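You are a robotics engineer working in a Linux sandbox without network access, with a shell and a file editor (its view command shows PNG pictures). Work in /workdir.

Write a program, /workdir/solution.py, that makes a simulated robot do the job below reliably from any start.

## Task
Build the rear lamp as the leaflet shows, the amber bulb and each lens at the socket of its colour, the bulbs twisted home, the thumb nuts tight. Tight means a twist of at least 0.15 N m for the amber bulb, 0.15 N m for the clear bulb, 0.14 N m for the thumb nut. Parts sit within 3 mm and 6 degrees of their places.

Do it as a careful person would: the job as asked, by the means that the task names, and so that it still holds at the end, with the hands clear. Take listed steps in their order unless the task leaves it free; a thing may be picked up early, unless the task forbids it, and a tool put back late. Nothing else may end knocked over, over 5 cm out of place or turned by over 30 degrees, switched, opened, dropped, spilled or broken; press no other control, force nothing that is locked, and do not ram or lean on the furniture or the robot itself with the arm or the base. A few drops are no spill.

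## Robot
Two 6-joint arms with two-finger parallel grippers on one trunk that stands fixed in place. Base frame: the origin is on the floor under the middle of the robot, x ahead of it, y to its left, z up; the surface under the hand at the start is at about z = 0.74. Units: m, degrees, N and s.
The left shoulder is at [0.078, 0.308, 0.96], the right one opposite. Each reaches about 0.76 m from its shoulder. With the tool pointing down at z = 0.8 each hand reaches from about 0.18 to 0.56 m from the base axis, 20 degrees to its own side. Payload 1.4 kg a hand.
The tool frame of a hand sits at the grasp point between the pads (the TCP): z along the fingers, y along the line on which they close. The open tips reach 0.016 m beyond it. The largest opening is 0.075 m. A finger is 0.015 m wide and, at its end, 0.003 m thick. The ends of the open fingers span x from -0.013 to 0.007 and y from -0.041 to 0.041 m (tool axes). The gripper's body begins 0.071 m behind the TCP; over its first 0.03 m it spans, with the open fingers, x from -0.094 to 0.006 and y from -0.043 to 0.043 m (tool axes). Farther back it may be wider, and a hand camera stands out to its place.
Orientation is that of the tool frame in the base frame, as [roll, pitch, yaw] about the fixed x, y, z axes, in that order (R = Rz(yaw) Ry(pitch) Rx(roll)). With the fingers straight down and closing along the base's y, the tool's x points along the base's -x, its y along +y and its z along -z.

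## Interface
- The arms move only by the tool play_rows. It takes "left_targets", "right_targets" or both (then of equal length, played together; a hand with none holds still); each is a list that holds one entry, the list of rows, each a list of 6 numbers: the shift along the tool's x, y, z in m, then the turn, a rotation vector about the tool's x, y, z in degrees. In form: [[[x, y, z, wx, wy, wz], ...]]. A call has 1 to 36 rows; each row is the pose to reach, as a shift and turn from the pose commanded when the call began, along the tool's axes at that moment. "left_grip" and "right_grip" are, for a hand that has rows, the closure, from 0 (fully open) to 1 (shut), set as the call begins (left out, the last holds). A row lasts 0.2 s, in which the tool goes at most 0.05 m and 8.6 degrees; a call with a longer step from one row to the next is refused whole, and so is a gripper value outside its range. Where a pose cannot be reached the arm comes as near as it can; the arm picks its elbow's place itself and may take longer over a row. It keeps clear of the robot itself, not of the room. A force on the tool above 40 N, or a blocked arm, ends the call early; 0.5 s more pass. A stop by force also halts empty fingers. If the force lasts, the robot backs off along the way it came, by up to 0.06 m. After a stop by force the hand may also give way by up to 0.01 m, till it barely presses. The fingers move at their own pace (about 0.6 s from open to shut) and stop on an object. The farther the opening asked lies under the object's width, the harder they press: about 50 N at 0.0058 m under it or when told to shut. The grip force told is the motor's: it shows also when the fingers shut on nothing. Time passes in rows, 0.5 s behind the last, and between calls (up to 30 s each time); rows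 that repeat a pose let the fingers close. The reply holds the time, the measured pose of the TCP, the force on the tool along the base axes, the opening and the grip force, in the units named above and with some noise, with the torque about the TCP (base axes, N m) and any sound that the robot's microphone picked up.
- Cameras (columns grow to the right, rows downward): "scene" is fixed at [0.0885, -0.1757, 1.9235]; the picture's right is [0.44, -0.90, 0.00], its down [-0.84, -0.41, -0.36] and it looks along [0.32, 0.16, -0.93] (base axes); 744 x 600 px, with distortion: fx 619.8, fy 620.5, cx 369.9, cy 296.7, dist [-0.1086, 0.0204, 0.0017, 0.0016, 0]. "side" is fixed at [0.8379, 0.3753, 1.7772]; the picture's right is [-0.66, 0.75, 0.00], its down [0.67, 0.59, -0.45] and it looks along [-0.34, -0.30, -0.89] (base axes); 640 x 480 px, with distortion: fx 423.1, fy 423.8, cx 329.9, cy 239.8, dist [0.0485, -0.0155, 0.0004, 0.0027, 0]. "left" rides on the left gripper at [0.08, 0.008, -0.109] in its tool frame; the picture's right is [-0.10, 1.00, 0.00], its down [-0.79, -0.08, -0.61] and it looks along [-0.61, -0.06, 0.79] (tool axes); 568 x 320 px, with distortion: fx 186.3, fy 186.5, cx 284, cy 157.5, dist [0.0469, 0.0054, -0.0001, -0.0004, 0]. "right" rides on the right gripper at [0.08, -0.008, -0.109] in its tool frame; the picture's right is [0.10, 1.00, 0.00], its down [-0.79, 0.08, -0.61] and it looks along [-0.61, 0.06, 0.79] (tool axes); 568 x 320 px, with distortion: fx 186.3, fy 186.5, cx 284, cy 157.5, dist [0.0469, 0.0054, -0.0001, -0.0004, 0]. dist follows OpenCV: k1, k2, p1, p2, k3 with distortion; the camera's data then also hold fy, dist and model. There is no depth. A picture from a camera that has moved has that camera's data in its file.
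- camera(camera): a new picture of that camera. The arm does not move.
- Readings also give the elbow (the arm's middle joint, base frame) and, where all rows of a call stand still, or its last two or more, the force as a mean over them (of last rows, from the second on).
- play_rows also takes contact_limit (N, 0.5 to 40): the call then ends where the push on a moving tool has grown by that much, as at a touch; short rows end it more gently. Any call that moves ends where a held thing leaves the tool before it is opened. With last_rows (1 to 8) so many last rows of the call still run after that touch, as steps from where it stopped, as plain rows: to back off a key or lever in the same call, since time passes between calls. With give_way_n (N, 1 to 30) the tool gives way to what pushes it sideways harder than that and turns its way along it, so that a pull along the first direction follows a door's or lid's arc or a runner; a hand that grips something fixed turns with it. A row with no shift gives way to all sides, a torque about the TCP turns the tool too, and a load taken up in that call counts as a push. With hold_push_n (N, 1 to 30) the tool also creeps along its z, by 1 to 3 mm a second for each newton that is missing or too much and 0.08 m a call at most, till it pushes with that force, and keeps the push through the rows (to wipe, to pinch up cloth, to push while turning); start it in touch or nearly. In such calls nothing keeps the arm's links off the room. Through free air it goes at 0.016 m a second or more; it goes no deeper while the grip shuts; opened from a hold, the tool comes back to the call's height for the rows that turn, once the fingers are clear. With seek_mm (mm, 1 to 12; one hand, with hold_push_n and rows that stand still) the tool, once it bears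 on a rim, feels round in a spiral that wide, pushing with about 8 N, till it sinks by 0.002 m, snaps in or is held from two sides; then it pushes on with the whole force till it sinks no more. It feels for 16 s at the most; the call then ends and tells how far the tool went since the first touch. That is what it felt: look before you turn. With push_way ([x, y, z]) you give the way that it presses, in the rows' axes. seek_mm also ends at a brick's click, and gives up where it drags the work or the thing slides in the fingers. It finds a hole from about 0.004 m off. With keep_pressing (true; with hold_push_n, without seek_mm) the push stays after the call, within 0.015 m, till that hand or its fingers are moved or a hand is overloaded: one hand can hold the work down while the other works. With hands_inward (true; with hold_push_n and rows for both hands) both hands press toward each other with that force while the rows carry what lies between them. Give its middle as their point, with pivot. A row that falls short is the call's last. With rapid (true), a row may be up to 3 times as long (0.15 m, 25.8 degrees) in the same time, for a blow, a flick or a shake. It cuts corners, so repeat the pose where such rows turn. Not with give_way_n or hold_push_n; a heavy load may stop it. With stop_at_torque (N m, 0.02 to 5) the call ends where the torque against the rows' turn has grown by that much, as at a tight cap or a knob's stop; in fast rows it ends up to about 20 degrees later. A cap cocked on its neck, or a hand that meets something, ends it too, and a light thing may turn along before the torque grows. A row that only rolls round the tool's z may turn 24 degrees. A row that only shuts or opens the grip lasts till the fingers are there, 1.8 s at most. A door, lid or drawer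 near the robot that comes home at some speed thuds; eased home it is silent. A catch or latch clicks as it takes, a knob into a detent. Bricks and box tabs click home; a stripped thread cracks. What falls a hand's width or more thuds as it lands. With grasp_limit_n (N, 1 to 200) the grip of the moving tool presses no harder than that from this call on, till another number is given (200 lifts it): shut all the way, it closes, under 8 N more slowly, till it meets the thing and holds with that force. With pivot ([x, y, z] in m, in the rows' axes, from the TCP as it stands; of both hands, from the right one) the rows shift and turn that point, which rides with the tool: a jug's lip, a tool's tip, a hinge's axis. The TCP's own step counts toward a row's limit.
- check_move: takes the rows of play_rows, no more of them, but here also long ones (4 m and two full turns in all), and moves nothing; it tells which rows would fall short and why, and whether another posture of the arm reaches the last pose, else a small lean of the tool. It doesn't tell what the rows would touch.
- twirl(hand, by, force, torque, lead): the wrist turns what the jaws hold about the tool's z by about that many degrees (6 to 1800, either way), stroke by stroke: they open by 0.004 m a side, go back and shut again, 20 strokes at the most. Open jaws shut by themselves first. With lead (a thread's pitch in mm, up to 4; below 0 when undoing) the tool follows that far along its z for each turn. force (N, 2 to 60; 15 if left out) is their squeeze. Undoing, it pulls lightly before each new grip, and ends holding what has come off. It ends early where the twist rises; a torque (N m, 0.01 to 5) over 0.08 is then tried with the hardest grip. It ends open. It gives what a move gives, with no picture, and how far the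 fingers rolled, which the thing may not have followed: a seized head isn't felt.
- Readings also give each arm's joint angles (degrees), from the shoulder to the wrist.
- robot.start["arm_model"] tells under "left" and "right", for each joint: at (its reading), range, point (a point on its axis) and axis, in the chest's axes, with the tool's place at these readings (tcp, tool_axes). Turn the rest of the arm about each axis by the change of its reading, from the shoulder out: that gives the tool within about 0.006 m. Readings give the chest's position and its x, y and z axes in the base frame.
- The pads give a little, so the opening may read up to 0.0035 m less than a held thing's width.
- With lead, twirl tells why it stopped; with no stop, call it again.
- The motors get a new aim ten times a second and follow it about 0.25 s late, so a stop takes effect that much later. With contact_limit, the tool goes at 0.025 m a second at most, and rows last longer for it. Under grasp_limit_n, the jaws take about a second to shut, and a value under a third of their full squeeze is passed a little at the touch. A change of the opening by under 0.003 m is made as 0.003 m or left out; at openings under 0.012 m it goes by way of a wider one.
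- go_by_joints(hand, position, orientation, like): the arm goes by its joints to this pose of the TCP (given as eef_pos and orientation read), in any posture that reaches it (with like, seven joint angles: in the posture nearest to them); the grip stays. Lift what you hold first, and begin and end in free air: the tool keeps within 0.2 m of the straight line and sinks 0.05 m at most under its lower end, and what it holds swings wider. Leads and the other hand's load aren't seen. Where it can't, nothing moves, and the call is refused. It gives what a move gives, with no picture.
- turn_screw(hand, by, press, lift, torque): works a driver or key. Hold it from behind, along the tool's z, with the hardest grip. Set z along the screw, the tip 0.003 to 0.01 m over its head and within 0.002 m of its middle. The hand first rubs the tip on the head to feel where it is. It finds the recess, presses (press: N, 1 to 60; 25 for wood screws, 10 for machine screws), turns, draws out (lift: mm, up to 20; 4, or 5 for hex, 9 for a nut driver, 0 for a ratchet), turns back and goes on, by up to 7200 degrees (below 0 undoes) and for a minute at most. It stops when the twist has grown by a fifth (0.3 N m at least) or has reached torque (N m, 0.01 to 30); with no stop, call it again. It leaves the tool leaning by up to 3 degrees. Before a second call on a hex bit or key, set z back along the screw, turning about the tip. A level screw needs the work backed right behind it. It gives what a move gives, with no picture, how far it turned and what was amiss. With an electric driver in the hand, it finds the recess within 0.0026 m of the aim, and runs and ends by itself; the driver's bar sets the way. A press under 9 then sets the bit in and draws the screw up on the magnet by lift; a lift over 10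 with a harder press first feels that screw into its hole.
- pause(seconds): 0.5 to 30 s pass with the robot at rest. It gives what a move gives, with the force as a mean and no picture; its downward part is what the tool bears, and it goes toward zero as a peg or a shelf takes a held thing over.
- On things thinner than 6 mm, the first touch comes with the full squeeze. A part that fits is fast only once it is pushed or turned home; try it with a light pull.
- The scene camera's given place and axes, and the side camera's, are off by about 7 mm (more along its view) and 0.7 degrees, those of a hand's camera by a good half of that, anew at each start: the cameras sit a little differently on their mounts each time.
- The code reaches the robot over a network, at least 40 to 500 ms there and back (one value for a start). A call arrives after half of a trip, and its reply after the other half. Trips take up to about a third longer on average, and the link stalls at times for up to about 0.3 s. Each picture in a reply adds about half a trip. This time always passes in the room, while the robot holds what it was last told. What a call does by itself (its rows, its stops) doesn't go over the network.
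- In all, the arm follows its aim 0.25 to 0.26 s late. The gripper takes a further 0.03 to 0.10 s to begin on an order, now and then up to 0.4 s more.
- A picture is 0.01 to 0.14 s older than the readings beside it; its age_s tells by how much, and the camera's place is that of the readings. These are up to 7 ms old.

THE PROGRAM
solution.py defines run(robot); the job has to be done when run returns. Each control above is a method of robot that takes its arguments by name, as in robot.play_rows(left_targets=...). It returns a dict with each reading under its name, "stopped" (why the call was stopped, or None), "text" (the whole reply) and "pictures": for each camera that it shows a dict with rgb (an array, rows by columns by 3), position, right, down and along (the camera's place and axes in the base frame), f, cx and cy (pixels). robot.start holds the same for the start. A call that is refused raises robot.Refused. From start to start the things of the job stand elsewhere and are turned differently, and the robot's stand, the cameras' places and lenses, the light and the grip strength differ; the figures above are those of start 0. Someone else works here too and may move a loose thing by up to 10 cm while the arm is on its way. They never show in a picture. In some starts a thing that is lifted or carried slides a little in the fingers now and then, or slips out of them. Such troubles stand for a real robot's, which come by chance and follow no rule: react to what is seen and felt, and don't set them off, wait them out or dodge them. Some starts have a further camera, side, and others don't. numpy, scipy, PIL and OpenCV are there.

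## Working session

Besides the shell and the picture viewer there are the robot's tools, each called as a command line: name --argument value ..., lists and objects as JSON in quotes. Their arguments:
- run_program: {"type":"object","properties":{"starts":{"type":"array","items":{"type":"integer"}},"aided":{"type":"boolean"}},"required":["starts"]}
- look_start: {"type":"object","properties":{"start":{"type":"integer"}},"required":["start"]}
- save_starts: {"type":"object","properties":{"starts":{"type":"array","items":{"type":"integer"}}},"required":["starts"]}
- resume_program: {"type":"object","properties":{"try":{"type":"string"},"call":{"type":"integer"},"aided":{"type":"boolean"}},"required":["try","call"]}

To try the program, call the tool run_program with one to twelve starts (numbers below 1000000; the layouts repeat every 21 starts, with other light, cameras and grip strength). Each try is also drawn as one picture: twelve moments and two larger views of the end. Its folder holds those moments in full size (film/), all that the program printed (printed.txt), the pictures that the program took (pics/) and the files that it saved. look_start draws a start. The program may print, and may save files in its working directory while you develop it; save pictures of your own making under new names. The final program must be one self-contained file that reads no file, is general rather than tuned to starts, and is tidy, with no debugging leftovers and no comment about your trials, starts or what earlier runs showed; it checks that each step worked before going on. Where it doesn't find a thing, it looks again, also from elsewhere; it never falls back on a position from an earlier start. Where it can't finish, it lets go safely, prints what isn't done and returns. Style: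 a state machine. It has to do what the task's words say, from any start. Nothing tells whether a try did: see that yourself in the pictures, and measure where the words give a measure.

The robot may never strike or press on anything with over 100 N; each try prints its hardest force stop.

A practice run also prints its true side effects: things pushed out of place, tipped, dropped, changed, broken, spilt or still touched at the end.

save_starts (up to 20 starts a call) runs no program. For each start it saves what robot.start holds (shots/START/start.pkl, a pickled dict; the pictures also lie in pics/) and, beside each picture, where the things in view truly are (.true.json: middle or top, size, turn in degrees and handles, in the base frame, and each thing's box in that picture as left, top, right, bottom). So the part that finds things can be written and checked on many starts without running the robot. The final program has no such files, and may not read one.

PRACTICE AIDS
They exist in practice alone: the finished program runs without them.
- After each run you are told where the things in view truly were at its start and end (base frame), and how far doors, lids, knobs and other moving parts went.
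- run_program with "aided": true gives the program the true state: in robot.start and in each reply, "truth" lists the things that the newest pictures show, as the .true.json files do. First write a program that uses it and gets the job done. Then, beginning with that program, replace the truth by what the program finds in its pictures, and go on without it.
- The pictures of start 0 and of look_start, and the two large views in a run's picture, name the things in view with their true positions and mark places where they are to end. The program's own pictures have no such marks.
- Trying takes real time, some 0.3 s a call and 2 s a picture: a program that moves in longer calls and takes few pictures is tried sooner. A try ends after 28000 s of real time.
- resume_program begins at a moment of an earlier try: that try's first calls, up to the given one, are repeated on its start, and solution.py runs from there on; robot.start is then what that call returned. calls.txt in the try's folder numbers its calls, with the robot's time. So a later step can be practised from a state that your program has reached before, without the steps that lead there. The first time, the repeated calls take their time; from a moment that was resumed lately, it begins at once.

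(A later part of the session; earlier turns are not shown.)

```bash
cd /workdir; cat src/p5a_parts.py src/p6a_plan.py
```

```text
# ---------------------------------------------------------------- the things of the job

class Status(enum.IntEnum):
    LOST = 0        # its place is unknown
    SPOTTED = 1     # found by its colour and plan
    KNOWN = 2       # its outline was fitted in a picture from nearby
    SEATED = 3      # in the lamp
    DONE = 4        # in the lamp, and checked or turned home


def turns(count, span=2 * np.pi):
    return [rot_z(a) for a in np.arange(count) * span / count]


ALL_ROUND = np.array([pose(R) for R in turns(36)])
END_FOR_END = np.array([pose(R) for R in turns(2)])
SEAT_TOLERANCE = 3.5 * MM

# A way to hold a part: the tool's pose in the part's frame.
Grip = collections.namedtuple("Grip", "tool cost")
# A way in which a part may lie, with its covariance; the unusual ones must fit better by their handicap.
Stance = collections.namedtuple("Stance", "T cov handicap")


def pinch(point, pitch, depth, yaw=0.0):
    """The tool, leant by pitch degrees, with a point between its pads and depth short of their tips."""
    return pose(pointing_down(yaw, rad(pitch), yaw), point) @ shift(z=depth - FINGER[0, 0])


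def pinch_above(point, pitch, yaw=0.0):
    """As pinch, with the lowest corner of the tips at the height of the point."""
    G = pinch(point, pitch, 4 * MM, yaw)
    return shift(z=point[2] - apply(G, TIP)[:, 2].min()) @ G


class Item(Thing):
    """A thing that is looked for on the bench, by its stuff and by its section at a height."""
    stuff, section, raised, least_fit = "other", 0.0, 0.0, 0.55
    headings = turns(45, np.pi)
    doubt = spread(5, 0.3, 0.1, 2)

    def __init__(self, belief, name, shape, extras=()):
        super().__init__(belief, name, shape, extras)
        self.status = Status.LOST

    def resting(self, R, x, y, floor=0.0):
        """Its pose with the axes R, its middle over x, y and its lowest point at the height floor."""
        p = (x, y, 0) - R @ self.shape.centre
        return pose(R, (p[0], p[1], BENCH + floor - (self.shape.cloud @ R[2]).min()))

    def spot(self, overview, world):
        poses = [self.resting(R, 0, 0, self.raised) for R in self.headings]
        return overview.find(self.stuff, self.shape, poses, self.raised + self.section)

    def stances(self, world):
        return [Stance(self.T, spread(30, 0.1, 0.1, 8), 0.15)]


class Leaflet(Item):
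    """A sheet that leans back from its foot."""
    SLOPE = pose(rot_y(rad(-59)))

    def __init__(self, belief):
        super().__init__(belief, "leaflet", LEAFLET_FOOT, [(LEAFLET_SHEET, self.SLOPE @ shift(LEAFLET_SHEET.half[0]))])

    def spot(self, overview, world):
        across, up = np.linspace(-0.2, 0.2, 9), (0.008, 0.04, 0.1, 0.17, 0.25)
        sheet = apply(self.SLOPE, [(s, y, 0) for s in up for y in across])
        beside = apply(self.SLOPE, [(s, y, 0) for s in up[:4] for y in (-0.225, 0.225)])
        before = np.array([(-0.01, y, 0) for y in across])
        front, right, left = world.edges
        best, reach = np.array([front + 0.45, (right + left) / 2, 0]), np.array([0.25, 0.45, rad(24)])
        for counts in ((37, 61, 13), (11, 11, 9)):
            places = best + reach * np.stack(np.meshgrid(*[np.linspace(-1, 1, n) for n in counts]), -1).reshape(-1, 3)
            inside, *outside = (overview.mean(self.stuff, P, places) for P in (sheet, beside, before))
            scores = inside - np.mean(outside, 0)
            best, reach = places[scores.argmax()], reach * 3 / counts
        return scores.max(), on_bench(*best)


class Block(Item):
    stuff, section = "wood", 6 * MM


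class Rest(Item):
    """The rack that a plate lies on at the start."""

    def __init__(self, belief, plate):
        super().__init__(belief, f"rest of the {plate.name}", REST_SPINE,
                         [(REST_BAR, shift(x)) for x in (-0.115, -0.037, 0.037, 0.115)])
        self.put(shift(z=-plate.raised) @ plate.T, spread(0.1, 0.1, 0.01, 0.01))
        self.status = Status.KNOWN


class Housing(Item):
    stuff, section = "black", 20 * MM

    def __init__(self, belief):
        glands = [(GLAND, spin @ shift(0.108, 0.047, 0.004)) for spin in END_FOR_END]
        super().__init__(belief, "housing", HOUSING,
                         glands + [(SOCKET, shift(x)) for x in SOCKETS] + [(STUD, shift(x)) for x in STUDS])
        self.sockets, self.fitted = {}, []

    @property
    def least_fit(self):
        """Plates and lenses have play in their seats, so the outline of the whole fits less well."""
        return 0.45 if any(isinstance(part, Plate) for part in self.fitted) else 0.55

    def features(self):
        plates = [part for part in self.fitted if isinstance(part, Plate)]
        fitted = [(part.shape, part.local) for part in self.fitted if part not in plates[:-1]]
        if plates:
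            return [(SEALED.get(shape, shape), offset) for shape, offset in self.pieces()[:1] + fitted]
        return self.pieces() + fitted

    def spot(self, overview, world):
        top = next((plate for plate in (world.bezel, world.seal) if plate.parent is self), None)
        if top is None:
            score, T = super().spot(overview, world)
        else:
            poses = [on_bench(0, 0, heading(R[:, 0]), top.seat) for R in self.headings]
            score, T = overview.find(top.stuff, top.shape, poses, top.seat + top.section)
            T = shift(z=-top.seat) @ T
        return score, T @ END_FOR_END[int(T[:3, 0] @ self.T[:3, 0] < 0)]

    def read_sockets(self, view):
        """Tells the colour of each socket, if the picture shows all three."""
        rings = [apply(self.T, circle(9.3 * MM, 26.5 * MM, 0, x)[:, :3]) for x in SOCKETS]
        if all(view.shows(ring).mean() > 0.7 for ring in rings):
            pixels = [np.round(view.project(ring[view.shows(ring)])).astype(int) for ring in rings]
            r, g, b = np.log([view.rgb[u[:, 1], u[:, 0]].mean(0) + 4 for u in pixels]).T
            clear = np.argmin(r - b)
            red, amber = sorted({0, 1, 2} - {clear}, key=lambda i: g[i] - b[i])
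            self.sockets = {"amber": SOCKETS[amber], "red": SOCKETS[red], "clear": SOCKETS[clear]}


class Part(Item):
    """A loose part of the lamp. Heights are those of its foot over the bench, when it is over its seat: it hovers
    for a last look, is caught at the mouth if it is off, and is aimed down to aim. presses are points to rub it in by."""
    headings, spins = turns(1), ALL_ROUND
    side_tilt, presses, details = None, (), []
    in_hand, in_seat = spread(1.2, 0.8, 1.5, 1.5), spread(0.8, 0.6, 1, 0.1)
    seat_x, most_turn, turned, nudges, pressed = 0.0, 0, 0.0, 0, False

    def features(self):
        return self.pieces() + [(shape, np.eye(4)) for shape in self.details]

    def may_be_rubbed(self):
        return bool(self.presses) and self.nudges < 3

    def over_seat(self, housing, height, x=None):
        return housing.T @ shift(self.seat_x if x is None else x, 0, height)

    def at_release(self, housing, x=None):
        return self.over_seat(housing, max(self.seat, self.aim) + 3 * MM, x)

    def upright(self, x, y, floor=0.0):
        return self.resting(np.eye(3), x, y, floor)

    def on_side(self, x, y, count, floor=0.0):
        return [self.resting(R @ rot_y(rad(self.side_tilt)), x, y, floor) for R in turns(count)]

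    def stance(self, T, cov, handicap):
        carry = lever(T[:3, 3] - apply(T, self.shape.centre))
        return Stance(T, carry @ cov @ carry.T, handicap)

    def stances(self, world):
        x, y, _ = self.middle()
        floors = world.floors(self)
        found = [self.stance(self.upright(x, y, floor), spread(7, 0.3, 0.2, 0.1), 0.03) for floor in floors]
        found += [self.stance(self.upright(x, y, floor), spread(7, 5, 9, 0.1), 0.1) for floor in floors[-1:]]
        if self.side_tilt:
            found += [self.stance(T, spread(7, 1, 3, 12), 0.15) for T in self.on_side(x, y, 12)]
        return found

    def stances_at_seats(self, world):
        """In each seat nearby, and caught on its way in."""
        found = []
        for x in world.seats(self):
            seat = self.over_seat(world.housing, self.seat, x)
            if norm(seat[:2, 3] - self.middle()[:2]) < 0.04:
                lean = min(15, deg(8 * MM / self.shape.radius))
                found += [Stance(seat, self.in_seat, 0.0), self.stance(shift(z=0.01) @ seat, spread(4, 7, lean, 1), 0.1)]
        return found

    def set_downs(self, x, y):
        return [self.upright(x, y)]


class Reflector(Part):
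    stuff, section, side_tilt, details = "chrome", 26 * MM, 62.8, [REFLECTOR_WALL]
    grips = [Grip(pinch_above((0, 0, 21.5 * MM), p), (p / 30) ** 2) for p in range(-45, 66, 5)]
    widths, opening, release, force = (46 * MM, 57 * MM), 68 * MM, 63 * MM, 50
    seat, hover, mouth, aim = 8 * MM, 40 * MM, 26.5 * MM, 7 * MM

    def __init__(self, belief):
        super().__init__(belief, "reflector", REFLECTOR)


class Bulb(Part):
    side_tilt = 82
    grips = [Grip(pinch((0, 0, GLOBE), p, 6 * MM), (p / 50) ** 2) for p in range(-130, 131, 5)]
    widths, opening, release, force = (20 * MM, 28 * MM), 40 * MM, 36 * MM, 30
    seat, hover, mouth, aim = 13 * MM, 36 * MM, 26.5 * MM, 10 * MM
    in_hand = spread(1.2, 0.8, 3, 3)
    easy_turn, most_turn, turn_opening = 40, 260, 38 * MM

    def __init__(self, belief, colour):
        super().__init__(belief, f"{colour} bulb", BULB[colour])
        self.colour, self.details = colour, BULB_CAP[colour]
        self.stuff = "amber" if colour == "amber" else "grey"

    def spot(self, overview, world):
        found = [overview.find(self.stuff, self.shape, self.on_side(0, 0, 24), 11 * MM)]
        holes = world.bulb_holes()
        if len(holes):
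            found.append(overview.find(self.stuff, self.shape, [self.upright(0, 0, 4 * MM)], 4 * MM + GLOBE,
                                       lambda P: norm(P[..., None, :2] - holes, axis=-1).min(-1) < 7 * MM))
        return max(found, key=lambda option: option[0])

    def stances(self, world):
        x, y, _ = self.middle()
        found = [self.stance(T, spread(6, 1, 3, 12), 0.03)
                 for floor in world.floors(self) for T in self.on_side(x, y, 12, floor)]
        return found + [self.stance(self.upright(*hole, 4 * MM), spread(2.5, 1, 2, 0.1), 0.0)
                        for hole in world.bulb_holes() if norm(hole - (x, y)) < 0.035]

    def set_downs(self, x, y):
        return self.on_side(x, y, 8)

    def turn_grip(self, pitch, yaw):
        return pinch((0, 0, self.seat + GLOBE), pitch, 6.5 * MM, yaw)


class Lens(Part):
    section = 18 * MM
    grips = [Grip(pinch_above((0, 0, 11 * MM), p), (p / 30) ** 2) for p in range(-20, 56, 5)]
    widths, opening, release, force = (52 * MM, 62 * MM), 73 * MM, 67 * MM, 25
    seat, hover, mouth, aim = 32 * MM, 52 * MM, 40 * MM, 30 * MM
    presses = [(0, 0, 38 * MM)]

    def __init__(self, belief, colour):
        super().__init__(belief, f"{colour} lens", LENS[colour])
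        self.colour = self.stuff = colour


class Nut(Part):
    stuff, section = "black", 9 * MM
    grips = [Grip(pinch_above((0, 0, 4 * MM), p), (p / 18) ** 2) for p in range(-10, 51, 5)]
    widths, opening, release, force = (15 * MM, 22 * MM), 36 * MM, 30 * MM, 30
    seat, hover, mouth, aim = 48 * MM, 56 * MM, 49 * MM, 44 * MM
    in_hand = spread(1.5, 0.4, 0.7, 0.7)
    easy_turn, most_turn, turn_opening = 1800, 3400, 32 * MM

    def __init__(self, belief):
        super().__init__(belief, "thumb nut", NUT)

    def turn_grip(self, pitch, yaw):
        return pinch_above((0, 0, self.seat - min(self.turned / 360, 6) * MM + 5 * MM), pitch, yaw)


class Plate(Part):
    """Is held by the web between two holes, and drops the last of its way, as the fingers cannot follow."""
    headings, spins, raised = Item.headings, END_FOR_END, 17 * MM
    in_hand, in_seat = spread(1.5, 1, 1.5, 1.5), spread(0.8, 0.4, 0.08, 0.3)

    @staticmethod
    def web_grips(thickness):
        """The tips reach 6 mm under the plate, and the fingers cross it midway on the web."""
        grips, depth = [], 6 * MM + thickness / 2
        edges = np.vstack([np.linspace(TIP[0], TIP[1], 40), np.linspace(TIP[0], (FINGER_FRONT, 0, -0.01), 40),
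                           np.linspace(TIP[1], (FINGER[3, 1], 0, FINGER[3, 0]), 40)])
        for pitch, yaw in itertools.product(range(-30, 61, 3), (np.pi / 2, -np.pi / 2)):
            G = pinch_above((PITCH / 2 * MM, 0, -6 * MM), pitch, yaw)
            P = apply(G, edges)
            across = P[np.abs(P[:, 2] - P[:, 2].min() - depth) < 0.5 * MM, 1]
            grips.append(Grip(shift(y=-(across.min() + across.max()) / 2) @ G, (pitch / 30) ** 2))
        return grips

    def stances(self, world):
        x, y, _ = self.middle()
        R = rot_z(heading(self.T[:3, 0]))
        return [Stance(self.resting(R, x, y, self.raised), spread(25, 0.3, 0.2, 8), 0.1),
                Stance(self.T, spread(15, 10, 5, 8), 0.15)]

    def set_downs(self, x, y):
        return []


class Seal(Plate):
    stuff, section, grips = "blue", 1 * MM, Plate.web_grips(SEAL.height)
    widths, opening, release, force = (14 * MM, 29 * MM), 36 * MM, 27 * MM, 25
    seat, hover, mouth, aim = 30 * MM, 66 * MM, 49 * MM, 47 * MM
    presses = [(x * MM, 0, SEAL.height) for x in (-PITCH / 2, PITCH / 2)]

    def __init__(self, belief):
        super().__init__(belief, "seal", SEAL)


class Bezel(Plate):
    stuff, section, grips = "grey", 4 * MM, Plate.web_grips(BEZEL.height)
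    widths, opening, release, force = (10 * MM, 25 * MM), 30 * MM, 20 * MM, 40
    seat, hover, mouth, aim = 36 * MM, 80 * MM, 70 * MM, 65 * MM
    presses = [(x * MM, 0, BEZEL.height) for x in (-120, 120)]

    def __init__(self, belief):
        super().__init__(belief, "bezel", BEZEL)


# ---------------------------------------------------------------- planning the hands' work

RAISE = rad([0, -10, 0, 10, 0, 0])
FOLDED = rad([0, 5, 95, 80, 0, 0])
UNSTRETCHED = rad([0, 0, 12, 0, 0, 0])
HOPELESS = 18
# The corner of the robot's own deck, and balls about the hand (place in the tool frame, radius) that must clear it.
DECK = np.array([0.154, 0.45, 0.852])
HAND_BALLS = np.array([(-44, 0, -166, 65), (-44, 0, -120, 70), (-44, 50, -85, 60), (-44, -50, -85, 60),
                       (85, 0, -118, 48), (0, 40, 0, 46), (0, -40, 0, 46)]) * MM

# How a part gets from one pose to another: the spin leaves it alike, and the grip is laid on that.
Transfer = collections.namedtuple("Transfer", "cost arm grip spin goal")


def posture_cost(arm, T, spare=rad(4)):
    """Grows as the posture for a tool pose, true or as read, nears the end of a joint or the deck; infinite beyond."""
    q, true = arm.reading_for(T), inverse(arm.hand, T)
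    room = np.minimum(np.minimum(q, true) - JOINT_LOW - UNSTRETCHED, JOINT_HIGH - np.maximum(q, true))
    cost = (np.maximum(1 - room / rad(20), 0) ** 2).sum(-1) * 2.5 + 0.05 * q[..., 5] ** 2
    balls = np.swapaxes(T[..., :3, :3] @ HAND_BALLS[:, :3].T + T[..., :3, 3:], -1, -2)
    balls[..., 1] = np.abs(balls[..., 1])
    deck = (norm(np.maximum(balls - DECK, 0), axis=-1) - HAND_BALLS[:, 3]).min(-1)
    return np.where((room.min(-1) > spare) & (deck > -0.01), cost + 4 * ramp(deck, 0.025, -0.01), np.inf)


class Floor:
    """A map of how far each point of the bench lies from the given sets of points."""
    STEP, CORNER, SIZE = 4 * MM, np.array([0.0, -0.9]), (275, 450)

    def __init__(self, clouds):
        empty = np.ones(self.SIZE, np.uint8)
        for P in clouds:
            cv2.fillConvexPoly(empty, cv2.convexHull(self.cells(P)[:, ::-1].astype(np.int32)), 0)
        self.distance = cv2.distanceTransform(empty, cv2.DIST_L2, 5) * self.STEP

    def cells(self, P):
        return np.clip(np.round((P[..., :2] - self.CORNER) / self.STEP).astype(int), 0, np.array(self.SIZE) - 1)

    def room(self, P):
        i = self.cells(P)
        return self.distance[i[..., 0], i[..., 1]]


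class Holds:
    """The least cost of each arm and grip on a part at one pose. Crowding is added only where it comes to matter."""

    def __init__(self, planner, part, T, opening):
        self.planner, self.T, self.opening, self.spin = planner, T, opening, {}
        self.poses = T @ part.spins @ np.array([grip.tool for grip in part.grips])[:, None]
        self.strain = np.array([planner.strain(arm, self.poses) + planner.shyness(arm, self.poses)
                                for arm in planner.world.arms])
        self.cost = self.strain.min(-1)

    def work_out(self, hold):
        if hold not in self.spin:
            self.cost[hold], self.spin[hold] = self.planner.roomiest(self.poses[hold[1]], self.strain[hold], self.opening)


class Planner:
    """Finds grips and ways that the arms can reach, and that keep clear of all things but the ignored ones.
    Plans keep a margin, which a lenient planner uses up when a part sits in the fingers otherwise than planned."""

    def __init__(self, world, *ignore, lenient=False):
        self.world, self.things = world, world.things(*ignore)
        self.slack, self.spare = (3 * MM, 0.0) if lenient else (0.0, rad(4))
        self.solids = [(shape, inv(A), apply(A, shape.centre), apply(A, shape.cloud)[:, 2].max())
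                       for thing in self.things for shape, A in thing.placed()]

    def clearance(self, P, enough=0.02):
        least = min(enough, P[:, 2].min() - BENCH)
        middle = P.mean(0)
        extent = norm(P - middle, axis=1).max()
        for shape, to_shape, centre, top in self.solids:
            if norm(centre - middle) < extent + shape.radius + least:
                near = P[P[:, 2] < top + least]
                if len(near):
                    least = min(least, shape.distance(apply(to_shape, near)).min())
        return least

    def crowding(self, T, opening):
        """Grows as the gripper at T nears things; infinite if it would touch."""
        cloud = gripper_cloud(round(opening / MM))
        ends = cloud[:, 2] > -0.02
        tips = self.clearance(apply(T, cloud[ends]))
        rest = self.clearance(apply(T, cloud[~ends])) if tips + self.slack > 0.5 * MM else 0
        return np.exp(-tips / (3 * MM)) * 3 + np.exp(-rest / (6 * MM)) * 6 if rest + self.slack > 5 * MM else np.inf

    def strain(self, arm, poses):
        """The cost of coming straight down to each of the tool's poses; a flat view of the fingertips adds to it."""
        cost = np.maximum(*(posture_cost(arm, shift(z=z) @ poses, self.spare) for z in (0, 0.05)))
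        cost = cost + 4 * ramp(poses[..., 2, :3] @ -unit(arm.mount[:3, 3]), -0.15, 0.2)
        return np.where(poses[..., 2, 2] < -0.3, cost, np.inf)

    def shyness(self, arm, poses):
        """A cost on poses like those in which this arm has met with trouble."""
        return sum(3 * np.exp(-(norm(poses[..., :3, 3] - T[:3, 3], axis=-1) / 0.08) ** 2
                              - (norm(poses[..., :3, :3] - T[:3, :3], axis=(-2, -1)) / 0.5) ** 2)
                   for unlucky, T in self.world.mishaps if unlucky is arm)

    def roomiest(self, poses, strain, opening):
        """The least sum of strain and crowding among the tool's poses, and its index."""
        best = (np.inf, 0)
        for i in np.argsort(strain):
            if strain[i] >= min(best[0], HOPELESS):
                break
            best = min(best, (strain[i] + self.crowding(poses[i], opening), i))
        return best

    def cheapest(self, arm, poses, opening):
        return self.roomiest(poses, self.strain(arm, poses) + self.shyness(arm, poses), opening)

    def join(self, part, start, goal, limit):
        """The cheapest way to carry a part between two sets of holds in one grip, or None."""
        while True:
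            costs = start.cost + goal.cost + [grip.cost for grip in part.grips]
            hold = np.unravel_index(costs.argmin(), costs.shape)
            if costs[hold] >= limit:
                return None
            if hold in start.spin and hold in goal.spin:
                return Transfer(costs[hold], self.world.arms[hold[0]], part.grips[hold[1]], part.spins[start.spin[hold]], goal.T)
            (goal if hold in start.spin else start).work_out(hold)

    def transfer(self, part, goal, limit=HOPELESS):
        return self.join(part, Holds(self, part, part.T, part.opening), Holds(self, part, goal, part.release), limit)

    def free_spots(self, part, keep_out=()):
        """Places where a part may be put down, each with its cost, handy and roomy ones first."""
        front, right, left = self.world.edges
        P = np.stack(np.meshgrid(np.arange(front + 0.05, 0.66, 0.01), np.arange(right + 0.06, left - 0.06, 0.01)), -1)
        P = P.reshape(-1, 2)
        room = Floor([t.cloud() for t in self.things] + list(keep_out)).room(P) - part.shape.radius
        reach = np.min([norm(P - base[:2], axis=1) for base in ARM_BASE.values()], 0)
        cost = np.where(room > 8 * MM, 5 * np.exp(-room / (15 * MM)), np.inf) + 2 * ramp(P[:, 0] - front, 0.09, 0.04)
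        rank, found = cost + 20 * np.maximum(reach - 0.44, 0), []
        while rank.min() < np.inf and len(found) < 30:
            i = rank.argmin()
            found.append((cost[i], P[i]))
            rank[norm(P - P[i], axis=1) < 0.055] = np.inf
        return found

    def relay(self, part, goal=None, keep_out=()):
        """The cheapest way to put a part down at a free spot from which it can go on to the goal, or None."""
        ends = [Holds(self, part, T, part.opening) for T in (part.T, goal) if T is not None]
        if not all(self.join(part, end, end, 2 * HOPELESS) for end in ends):
            return None
        best, limit = None, 2 * HOPELESS
        for cost, (x, y) in self.free_spots(part, keep_out):
            cost += 3 * norm(part.middle()[:2] - (x, y))
            for T in part.set_downs(x, y):
                between = Holds(self, part, T, part.opening)
                ways = [self.join(part, end, between, min(limit - cost, HOPELESS)) for end in ends]
                if all(ways) and cost + sum(way.cost for way in ways) < limit:
                    best, limit = ways[0], cost + sum(way.cost for way in ways)
        return best

    def viewpoint(self, point, distance, turn=0.0, arms=None):
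        """An arm and a tool pose from which its camera has a good view of a point."""
        options = []
        for arm in arms or self.world.arms:
            towards = heading(point - ARM_BASE[arm.hand])
            for lean, more, share in itertools.product((0, 15, 30, 45), (0, 0.04, 0.1, 0.2), (1, 0.5)):
                T = pose(pointing_down(towards + turn * share, rad(lean), towards), point) @ shift(z=-distance - more)
                options.append((posture_cost(arm, T) + (lean / 35) ** 2 + 40 * more + (1 - share)
                                + 3 * norm(point - ARM_BASE[arm.hand]), arm, T))
        for cost, arm, T in sorted(options, key=lambda option: option[0]):
            if cost < np.inf and self.clearance(apply(T, gripper_cloud(75)), 0.03) >= min(0.03, distance / 4):
                return arm, T
        raise Trouble("there is no good view")

    def stroke(self, part, axis):
        """An arm, a pitch and the yaws between which it can best turn a part about an upright axis."""
        best = (0, None)
        for pitch, arm in itertools.product((0, 8, 15, 25), self.world.arms):
            yaws = heading(axis[:3, 3] - ARM_BASE[arm.hand]) + rad(np.arange(110, -111, -10))
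            poses = np.array([axis @ part.turn_grip(pitch, yaw) for yaw in yaws])
            strain = self.strain(arm, poses)
            able = [s < 1.5 and self.crowding(T, part.turn_opening) < 3 for s, T in zip(strain, poses)]
            for works, run in itertools.groupby(range(len(yaws)), able.__getitem__):
                run = list(run)
                merit = (len(run) - 2) / (1 + pitch / 15) / (1 + strain[run].mean()) if works else 0
                if merit > best[0]:
                    best = merit, (arm, pitch, yaws[run[0]], yaws[run[-1]])
        return best[1]

    def route(self, arm, goal):
        """Postures that lead to the readings goal over all things."""
        cloud = gripper_cloud(round(arm.width / MM))
        if arm.held:
            cloud = np.vstack([cloud, apply(inv(arm.T), arm.held.cloud())])

        def room(q):
            return self.clearance(apply(arm.tool_at(q), cloud), 0.025)

        wanted, tried = min(room(arm.q), room(goal)) - 3 * MM, []
        for k in (0, 0.5, 1, 1.5, 2.2, 3):
            stops = [np.clip(q + k * RAISE, JOINT_LOW, JOINT_HIGH) for q in (arm.q, goal)] * (k > 0)
            stops = [arm.q] + stops + [goal]
            rooms = [room(a + t * (b - a)) - (wanted if norm(b - a) < 0.5 else max(wanted, 0.02 * np.sin(np.pi * t)))
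                     for a, b in itertools.pairwise(stops) for t in np.linspace(0, 1, int(norm(b - a) / 0.07) + 2)]
            tried.append((min(rooms), stops[1:]))
            if min(rooms) >= 0:
                break
        return max(tried, key=lambda way: way[0])[1]
```

```bash
cd /workdir; cat src/p7_hands.py
```

```text
# ---------------------------------------------------------------- what the hands do

PARKED_SWING = rad(90)
SLIDE = np.diag(np.r_[np.array([3, 0.3, 3]) * MM, rad([2, 8, 2])] ** 2)
PADS = np.array([0, 0, 10 * MM])
TIGHT, SNUG, RUBBING = 0.27, 0.19, 0.08


class Hands:
    """The skills. One arm at a time is out over the bench; the other waits at the side."""

    def __init__(self, world):
        self.world, self.arm = world, None

    def park(self, arm=None):
        arm, self.arm = arm or self.arm, None
        if arm:
            way = Planner(self.world, arm.held).route(arm, np.r_[arm.q[0], FOLDED[1:]])
            arm.travel(way + [np.r_[SIDE[arm.hand] * PARKED_SWING, FOLDED[1:]]], 0.22)

    def go(self, arm, T, opening=None):
        goal = arm.reading_for(T)
        if np.isnan(goal).any():
            raise Trouble(f"the {arm.hand} arm cannot reach that far")
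        if arm is not self.arm:
            self.park()
            self.arm = arm
            arm.travel([np.r_[np.clip(goal[0], -rad(45), rad(45)), FOLDED[1:]]], 0.22)
        if opening is not None and abs(arm.width - opening) > 2 * MM:
            arm.open(opening)
        arm.travel(Planner(self.world, arm.held).route(arm, goal), 0.12 if arm.held else 0.2)

    def rise(self, height=0.05):
        arm = self.arm
        if np.isnan(arm.reading_for(shift(z=height) @ arm.T)).any():
            arm.travel([arm.q + RAISE * height / 0.08], 0.06)
        else:
            arm.glide(shift(z=height) @ arm.T, free=False)

    def view(self, point, distance, turn=0.0, arms=None):
        """Brings a camera, with open fingers, to where it sees a point well."""
        self.go(*Planner(self.world).viewpoint(point, distance, turn, arms), OPENING)

    def expect(self, item):
        """Looks at a thing that has to be in view, and gives the picture."""
        item.loosen(spread(0.4, 0.02, 0.02, 0.15))
        view = self.world.look(self.arm, item)
        if not self.world.identify(self.arm, view, item):
            item.status = Status.SPOTTED
            raise Trouble(f"the {item.name} is not where it was")
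        return view

    def see_held(self, view):
        """Fits the held part to a picture, where it was gripped or, if it has slid in the fingers, near there."""
        arm, part = self.arm, self.arm.held
        carry = lever(part.T[:3, 3] - apply(arm.T, PADS)) @ part.axes()
        part.loosen(carry @ SLIDE @ carry.T / 40)
        self.world.observe(arm, view, part, [Stance(part.T, carry @ SLIDE @ carry.T, 0.15)], sure=0.6)

    # Carrying

    def pick_up(self, part, way):
        """Tells whether the part is held; it is left alone if it turns out to lie otherwise than planned for."""
        arm = way.arm

        def tool(height=0.0):
            return shift(z=height) @ part.T @ way.spin @ way.grip.tool

        planned = tool()
        self.go(arm, tool(0.05), part.opening)
        for height in (0.022, 0.0):
            self.expect(part)
            change = gap(planned, tool())
            if norm(change[:3]) > 8 * MM or norm(change[3:]) > rad(10):
                self.rise(0.03)
                return False
            arm.glide(tool(height), 0.04, free=height > 0)
        part.status = Status.SPOTTED
        arm.settle(tool(), 2 * MM, 2.5 * MM)
        if gap(tool(), arm.T)[2] > 6 * MM:
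            raise Trouble(f"the fingers did not get down to the {part.name}")
        arm.shut(part.force)
        if not part.widths[0] < arm.width < part.widths[1]:
            raise Trouble(f"the grip on the {part.name} is {arm.width / MM:.0f} mm wide")
        local = inv(arm.T) @ part.T @ way.spin
        local[1, 3] -= apply(local, way.grip.tool[:3, 3])[1]
        carry = lever(arm.T[:3, :3] @ (local[:3, 3] - PADS))
        part.put(arm.T @ local, carry @ part.in_hand @ carry.T, arm)
        part.status, part.nudges, part.pressed = Status.KNOWN, 0, False
        arm.held, arm.held_width = part, arm.width
        self.rise()
        self.see_held(self.world.picture(arm))
        return True

    def end_spin(self, goal):
        """The spin in which the held part can best be brought to a pose."""
        arm, part = self.arm, self.arm.held
        planner = Planner(self.world, part, lenient=True)
        cost, i = planner.cheapest(arm, goal @ part.spins @ inv(part.local), part.release)
        return part.spins[i] if cost < np.inf else None

    def let_go(self, T, cov, parent=None):
        part = self.arm.held
        part.put(T, cov, parent)
        self.arm.open(part.release)
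        self.rise()

    def set_down(self, goal):
        arm, part, spin = self.arm, self.arm.held, self.end_spin(goal)
        if spin is None:
            raise Trouble(f"there is no way to put the {part.name} down")
        self.go(arm, shift(z=0.04) @ goal @ spin @ inv(part.local))
        self.see_held(self.world.look(arm))
        arm.glide(shift(z=-2 * MM) @ goal @ spin @ inv(part.local), 0.04, free=False)
        part.status = Status.SPOTTED
        self.let_go(shift(*gap(goal @ spin, part.T)[:2]) @ goal, spread(2.5, 0.3, 0.3, 3))
        self.world.identify(arm, self.world.look(arm, part), part)

    def put_aside(self):
        """Puts the held part down: a plate on its rest, any other at a free spot clear of the housing."""
        part, housing = self.arm.held, self.world.housing
        if isinstance(part, Plate):
            goals = [self.world.rests[part].T @ shift(z=part.raised)]
        else:
            around = apply(housing.T, box((-200, 200), (-90, 90), (0, 0)))
            spots = Planner(self.world, part).free_spots(part, [around])
            spots.sort(key=lambda spot: spot[0] + 5 * norm(spot[1] - part.middle()[:2]))
            goals = [T for _, (x, y) in spots for T in part.set_downs(x, y)]
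        self.set_down(next((T for T in goals if self.end_spin(T) is not None), goals[0]))

    def stir(self, T, radius):
        """Slides the tool from a pose out to a circle, round it, and back."""
        a = np.linspace(0, 3 * np.pi, 16)[1:]
        r = radius * np.minimum(np.minimum(a, 3 * np.pi - a) / (np.pi / 2), 1)
        self.arm.follow([self.arm.reading_for(shift(x, y) @ T) for x, y in zip(r * np.cos(a), r * np.sin(a))], free=False)

    def fit(self):
        """Lowers the held part into its seat, and lets go."""
        arm, part, housing = self.arm, self.arm.held, self.world.housing
        spin = self.end_spin(part.at_release(housing))
        if spin is None:
            raise Trouble(f"there is no way to bring the {part.name} to its seat")

        def tool(height):
            return part.over_seat(housing, height) @ spin @ inv(part.local)

        self.go(arm, tool(part.hover + 0.035))
        self.see_held(self.expect(housing))
        enter = self.hook_in if isinstance(part, Reflector) else self.feel_in
        for _ in range(3):
            arm.glide(tool(part.hover), 0.04)
            self.see_held(self.world.look(arm))
            housing.loosen(spread(0.7, 0.02, 0.02, 0.3))
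            if enter(part, tool):
                if part.aim < part.mouth - 10 * MM:
                    arm.glide(shift(z=tool(part.aim)[2, 3] - arm.T[2, 3]) @ arm.T, 0.03, free=False)
                part.status, part.turned = Status.SEATED, 0.0
                return self.let_go(part.over_seat(housing, part.seat), part.in_seat, housing)
            self.rise(part.hover - part.mouth)
        raise Trouble(f"the {part.name} does not go in")

    def feel_in(self, part, tool):
        """Sinks the hovering part a little past the mouth of its seat, and stirs it there while it is caught.
        A nut sinks too little on its stud to feel that, so it is always stirred, and then looked at."""
        arm, is_nut = self.arm, isinstance(part, Nut)
        probe = tool(max(part.mouth - 7 * MM, part.aim))
        arm.settle(tool(part.hover), 0.9 * MM)
        arm.sink(probe[2, 3])
        # An arm that bears on something creeps outward.
        centre = shift(*self.outward(probe) * -1.5 * MM + UP * MM) @ probe
        for radius in (3 * MM, 5 * MM):
            if is_nut or gap(probe, arm.T)[2] > 3.5 * MM:
                self.stir(centre, radius)
        miss = gap(probe, arm.T)
        if is_nut:
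            self.see_held(self.world.look(arm))
            miss = gap(tool(part.aim), arm.T)
            return norm(miss[:2]) < 2.2 * MM and 0 < miss[2] < 8 * MM
        return miss[2] < 4 * MM

    def hook_in(self, part, tool):
        """A reflector fits its socket closely: it is set down tilted and a little short, slid outward until
        the low edge of its hole meets the socket, and then set straight."""
        arm, mouth = self.arm, part.over_seat(self.world.housing, part.mouth)[:3, 3]
        out = self.outward(tool(part.mouth))

        def tilted(tilt, beyond, over):
            turn = pose(rot(np.cross(out, UP) * rad(tilt)), mouth + (out * beyond + UP * over) * MM)
            return turn @ pose(p=-mouth) @ tool(part.mouth)

        tilt = next((t for t in (9, 6, 3) if posture_cost(arm, tilted(t, 0, 0), 0) < np.inf), 0)
        arm.glide(tilted(tilt, -3, 7), 0.03)
        arm.settle(tilted(tilt, -3, 7), 1.2 * MM)
        path = [(-3, over) for over in (5, 2, -1, -3)] + [(-3 + 8 * t, -4 - 2 * t) for t in np.linspace(0, 1, 7)]
        arm.follow([arm.reading_for(tilted(tilt, *point)) for point in path], free=False)
        if part.T[2, 3] > mouth[2] - 1.5 * MM:
            return False
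        arm.glide(tilted(0, 0, -10), 0.025, free=False)
        return part.T[2, 3] < mouth[2] - 4 * MM

    def outward(self, T):
        return unit((T[:3, 3] - ARM_BASE[self.arm.hand]) * (1, 1, 0))

    def rub_in(self, part, hanging):
        """Presses a part that may hang as given into its seat. Tells whether it was down at all its points."""
        points = sorted(part.presses, key=lambda point: -apply(hanging, point)[2])
        return all([self.press(part, point, apply(hanging, point) - apply(part.T, point)) for point in points[:1]]
                   + [self.press(part, point, np.zeros(3)) for point in points[1:]])

    def press(self, part, point, off):
        """Feels a point with the shut fingertips; while it is too high, draws it by how far it is off, and stirs."""
        poses = np.array([pinch_above(apply(part.T, point), pitch, yaw)
                          for pitch in (0, 15, 30) for yaw in rad(np.arange(0, 360, 15))])
        planner = Planner(self.world, part, lenient=True)
        ways = [(*planner.cheapest(arm, shift(z=2 * MM) @ poses, 0), arm) for arm in self.world.arms]
        cost, i, arm = min(ways, key=lambda way: way[0] + (way[2] is not self.arm))
        if cost == np.inf:
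            return True
        self.go(arm, shift(*off + UP * 0.035) @ poses[i], 0)
        self.world.look(arm)
        arm.glide(shift(*off[:2], -3 * MM) @ poses[i], 0.03, free=False)
        for radius in (2.5 * MM, 5 * MM):
            height = gap(poses[i], arm.T)[2]
            if height > 3.5 * MM:
                self.stir(shift(z=height - 8 * MM) @ poses[i], radius)
        height = gap(poses[i], arm.T)[2]
        self.rise()
        return height < 3.5 * MM

    # Turning

    def turn_home(self, part, arm, pitch, first, last):
        """Turns a bulb or a nut clockwise, stroke by stroke, until it is tight."""
        housing = self.world.housing

        def tool(yaw):
            return pose(p=part.over_seat(housing, 0)[:3, 3]) @ part.turn_grip(pitch, yaw)

        def swing(start, end, free):
            count = int(np.ceil(abs(end - start) / rad(7.5)))
            arm.follow([arm.reading_for(tool(yaw)) for yaw in np.linspace(start, end, count + 1)[1:]], free)

        first = min(first, (first + last) / 2 + rad(part.most_turn) / 4)
        self.go(arm, shift(z=0.05) @ tool(first), part.turn_opening)
        self.expect(housing)
        arm.glide(tool(first), 0.04)
        for stroke in itertools.takewhile(lambda _: part.turned <= part.most_turn, itertools.count()):
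            if stroke % 3 == 0:
                self.expect(housing)
            yaw, torque, snug = first - rad(7), 0.0, 0
            swing(first, yaw, True)
            idle = arm.moment[2]
            arm.shut(50)
            if not part.widths[0] < arm.width < part.widths[1]:
                self.world.doubt(part, arm.width < part.widths[0])
                raise Trouble(f"the grip on the seated {part.name} is {arm.width / MM:.0f} mm wide")
            while yaw > last and torque < TIGHT and snug < 4:
                step = 4 if torque > RUBBING else np.clip(part.easy_turn - part.turned, 14, 75)
                step = min(rad(step), yaw - last + 1e-6)
                swing(yaw, yaw - step, False)
                yaw, part.turned, torque = yaw - step, part.turned + deg(step), arm.moment[2] - idle
                snug = snug + 1 if torque > SNUG else 0
            arm.open(part.turn_opening)
            housing.loosen(spread(1, 0.02, 0.02, 0.4 if torque < RUBBING else 3))
            if torque >= TIGHT or snug >= 4:
                self.world.tick_off(part)
                return self.rise()
            swing(yaw, first, True)
        self.world.doubt(part, True)
        raise Trouble(f"the {part.name} does not get tight")

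    # Hauling the housing

    def pull(self, stud, pull):
        """Pinches a stud and draws the housing along the bench by it."""
        world, housing = self.world, self.world.housing
        planner = Planner(world, housing)
        height = 44 * MM if world.bezel.parent is housing else 36 * MM
        steps = [shift(*pull * t) for t in np.linspace(0, 1, 5)]

        def tool(pitch, yaw):
            return pinch_above(apply(housing.T, (stud, 0, height)), pitch, yaw)

        options = []
        for arm, pitch, turn in itertools.product(world.arms, range(0, 56, 5), rad([0, -30, 30])):
            yaw = heading(apply(housing.T, (stud, 0, 0)) + np.r_[pull / 2, 0] - ARM_BASE[arm.hand]) + turn
            poses = np.array(steps) @ tool(pitch, yaw)
            cost = planner.strain(arm, poses).max() + (pitch / 35) ** 2 + abs(turn)
            options.append((cost + max(planner.crowding(T, 0.02) for T in poses) if cost < 9 else np.inf, arm, pitch, yaw))
        cost, arm, pitch, yaw = min(options, key=lambda option: option[0])
        if cost == np.inf:
            raise Trouble("no hand can pull the housing")
        before = housing.T
        self.go(arm, shift(z=0.05) @ tool(pitch, yaw), 36 * MM)
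        self.expect(housing)
        if norm(gap(before, housing.T)[:2]) > 0.01:
            return
        arm.glide(tool(pitch, yaw), 0.04, free=False)
        arm.shut(20)
        if not 2 * MM < arm.width < 22 * MM:
            raise Trouble("the fingers missed the stud")
        start, held = tool(pitch, yaw), arm.T
        housing.status = Status.SPOTTED
        try:
            arm.glide(steps[-1] @ start, 0.05, free=False)
            short = pull - gap(held, arm.T)[:2]
            if 6 * MM < norm(short) < 0.03:
                arm.glide(shift(*short) @ steps[-1] @ start, 0.04, free=False)
        finally:
            housing.put(on_bench(*trailed(place_of(housing.T), stud, gap(held, arm.T)[:2])), spread(6, 0.3, 0.1, 4))
        arm.open(30 * MM)
        self.rise()
```

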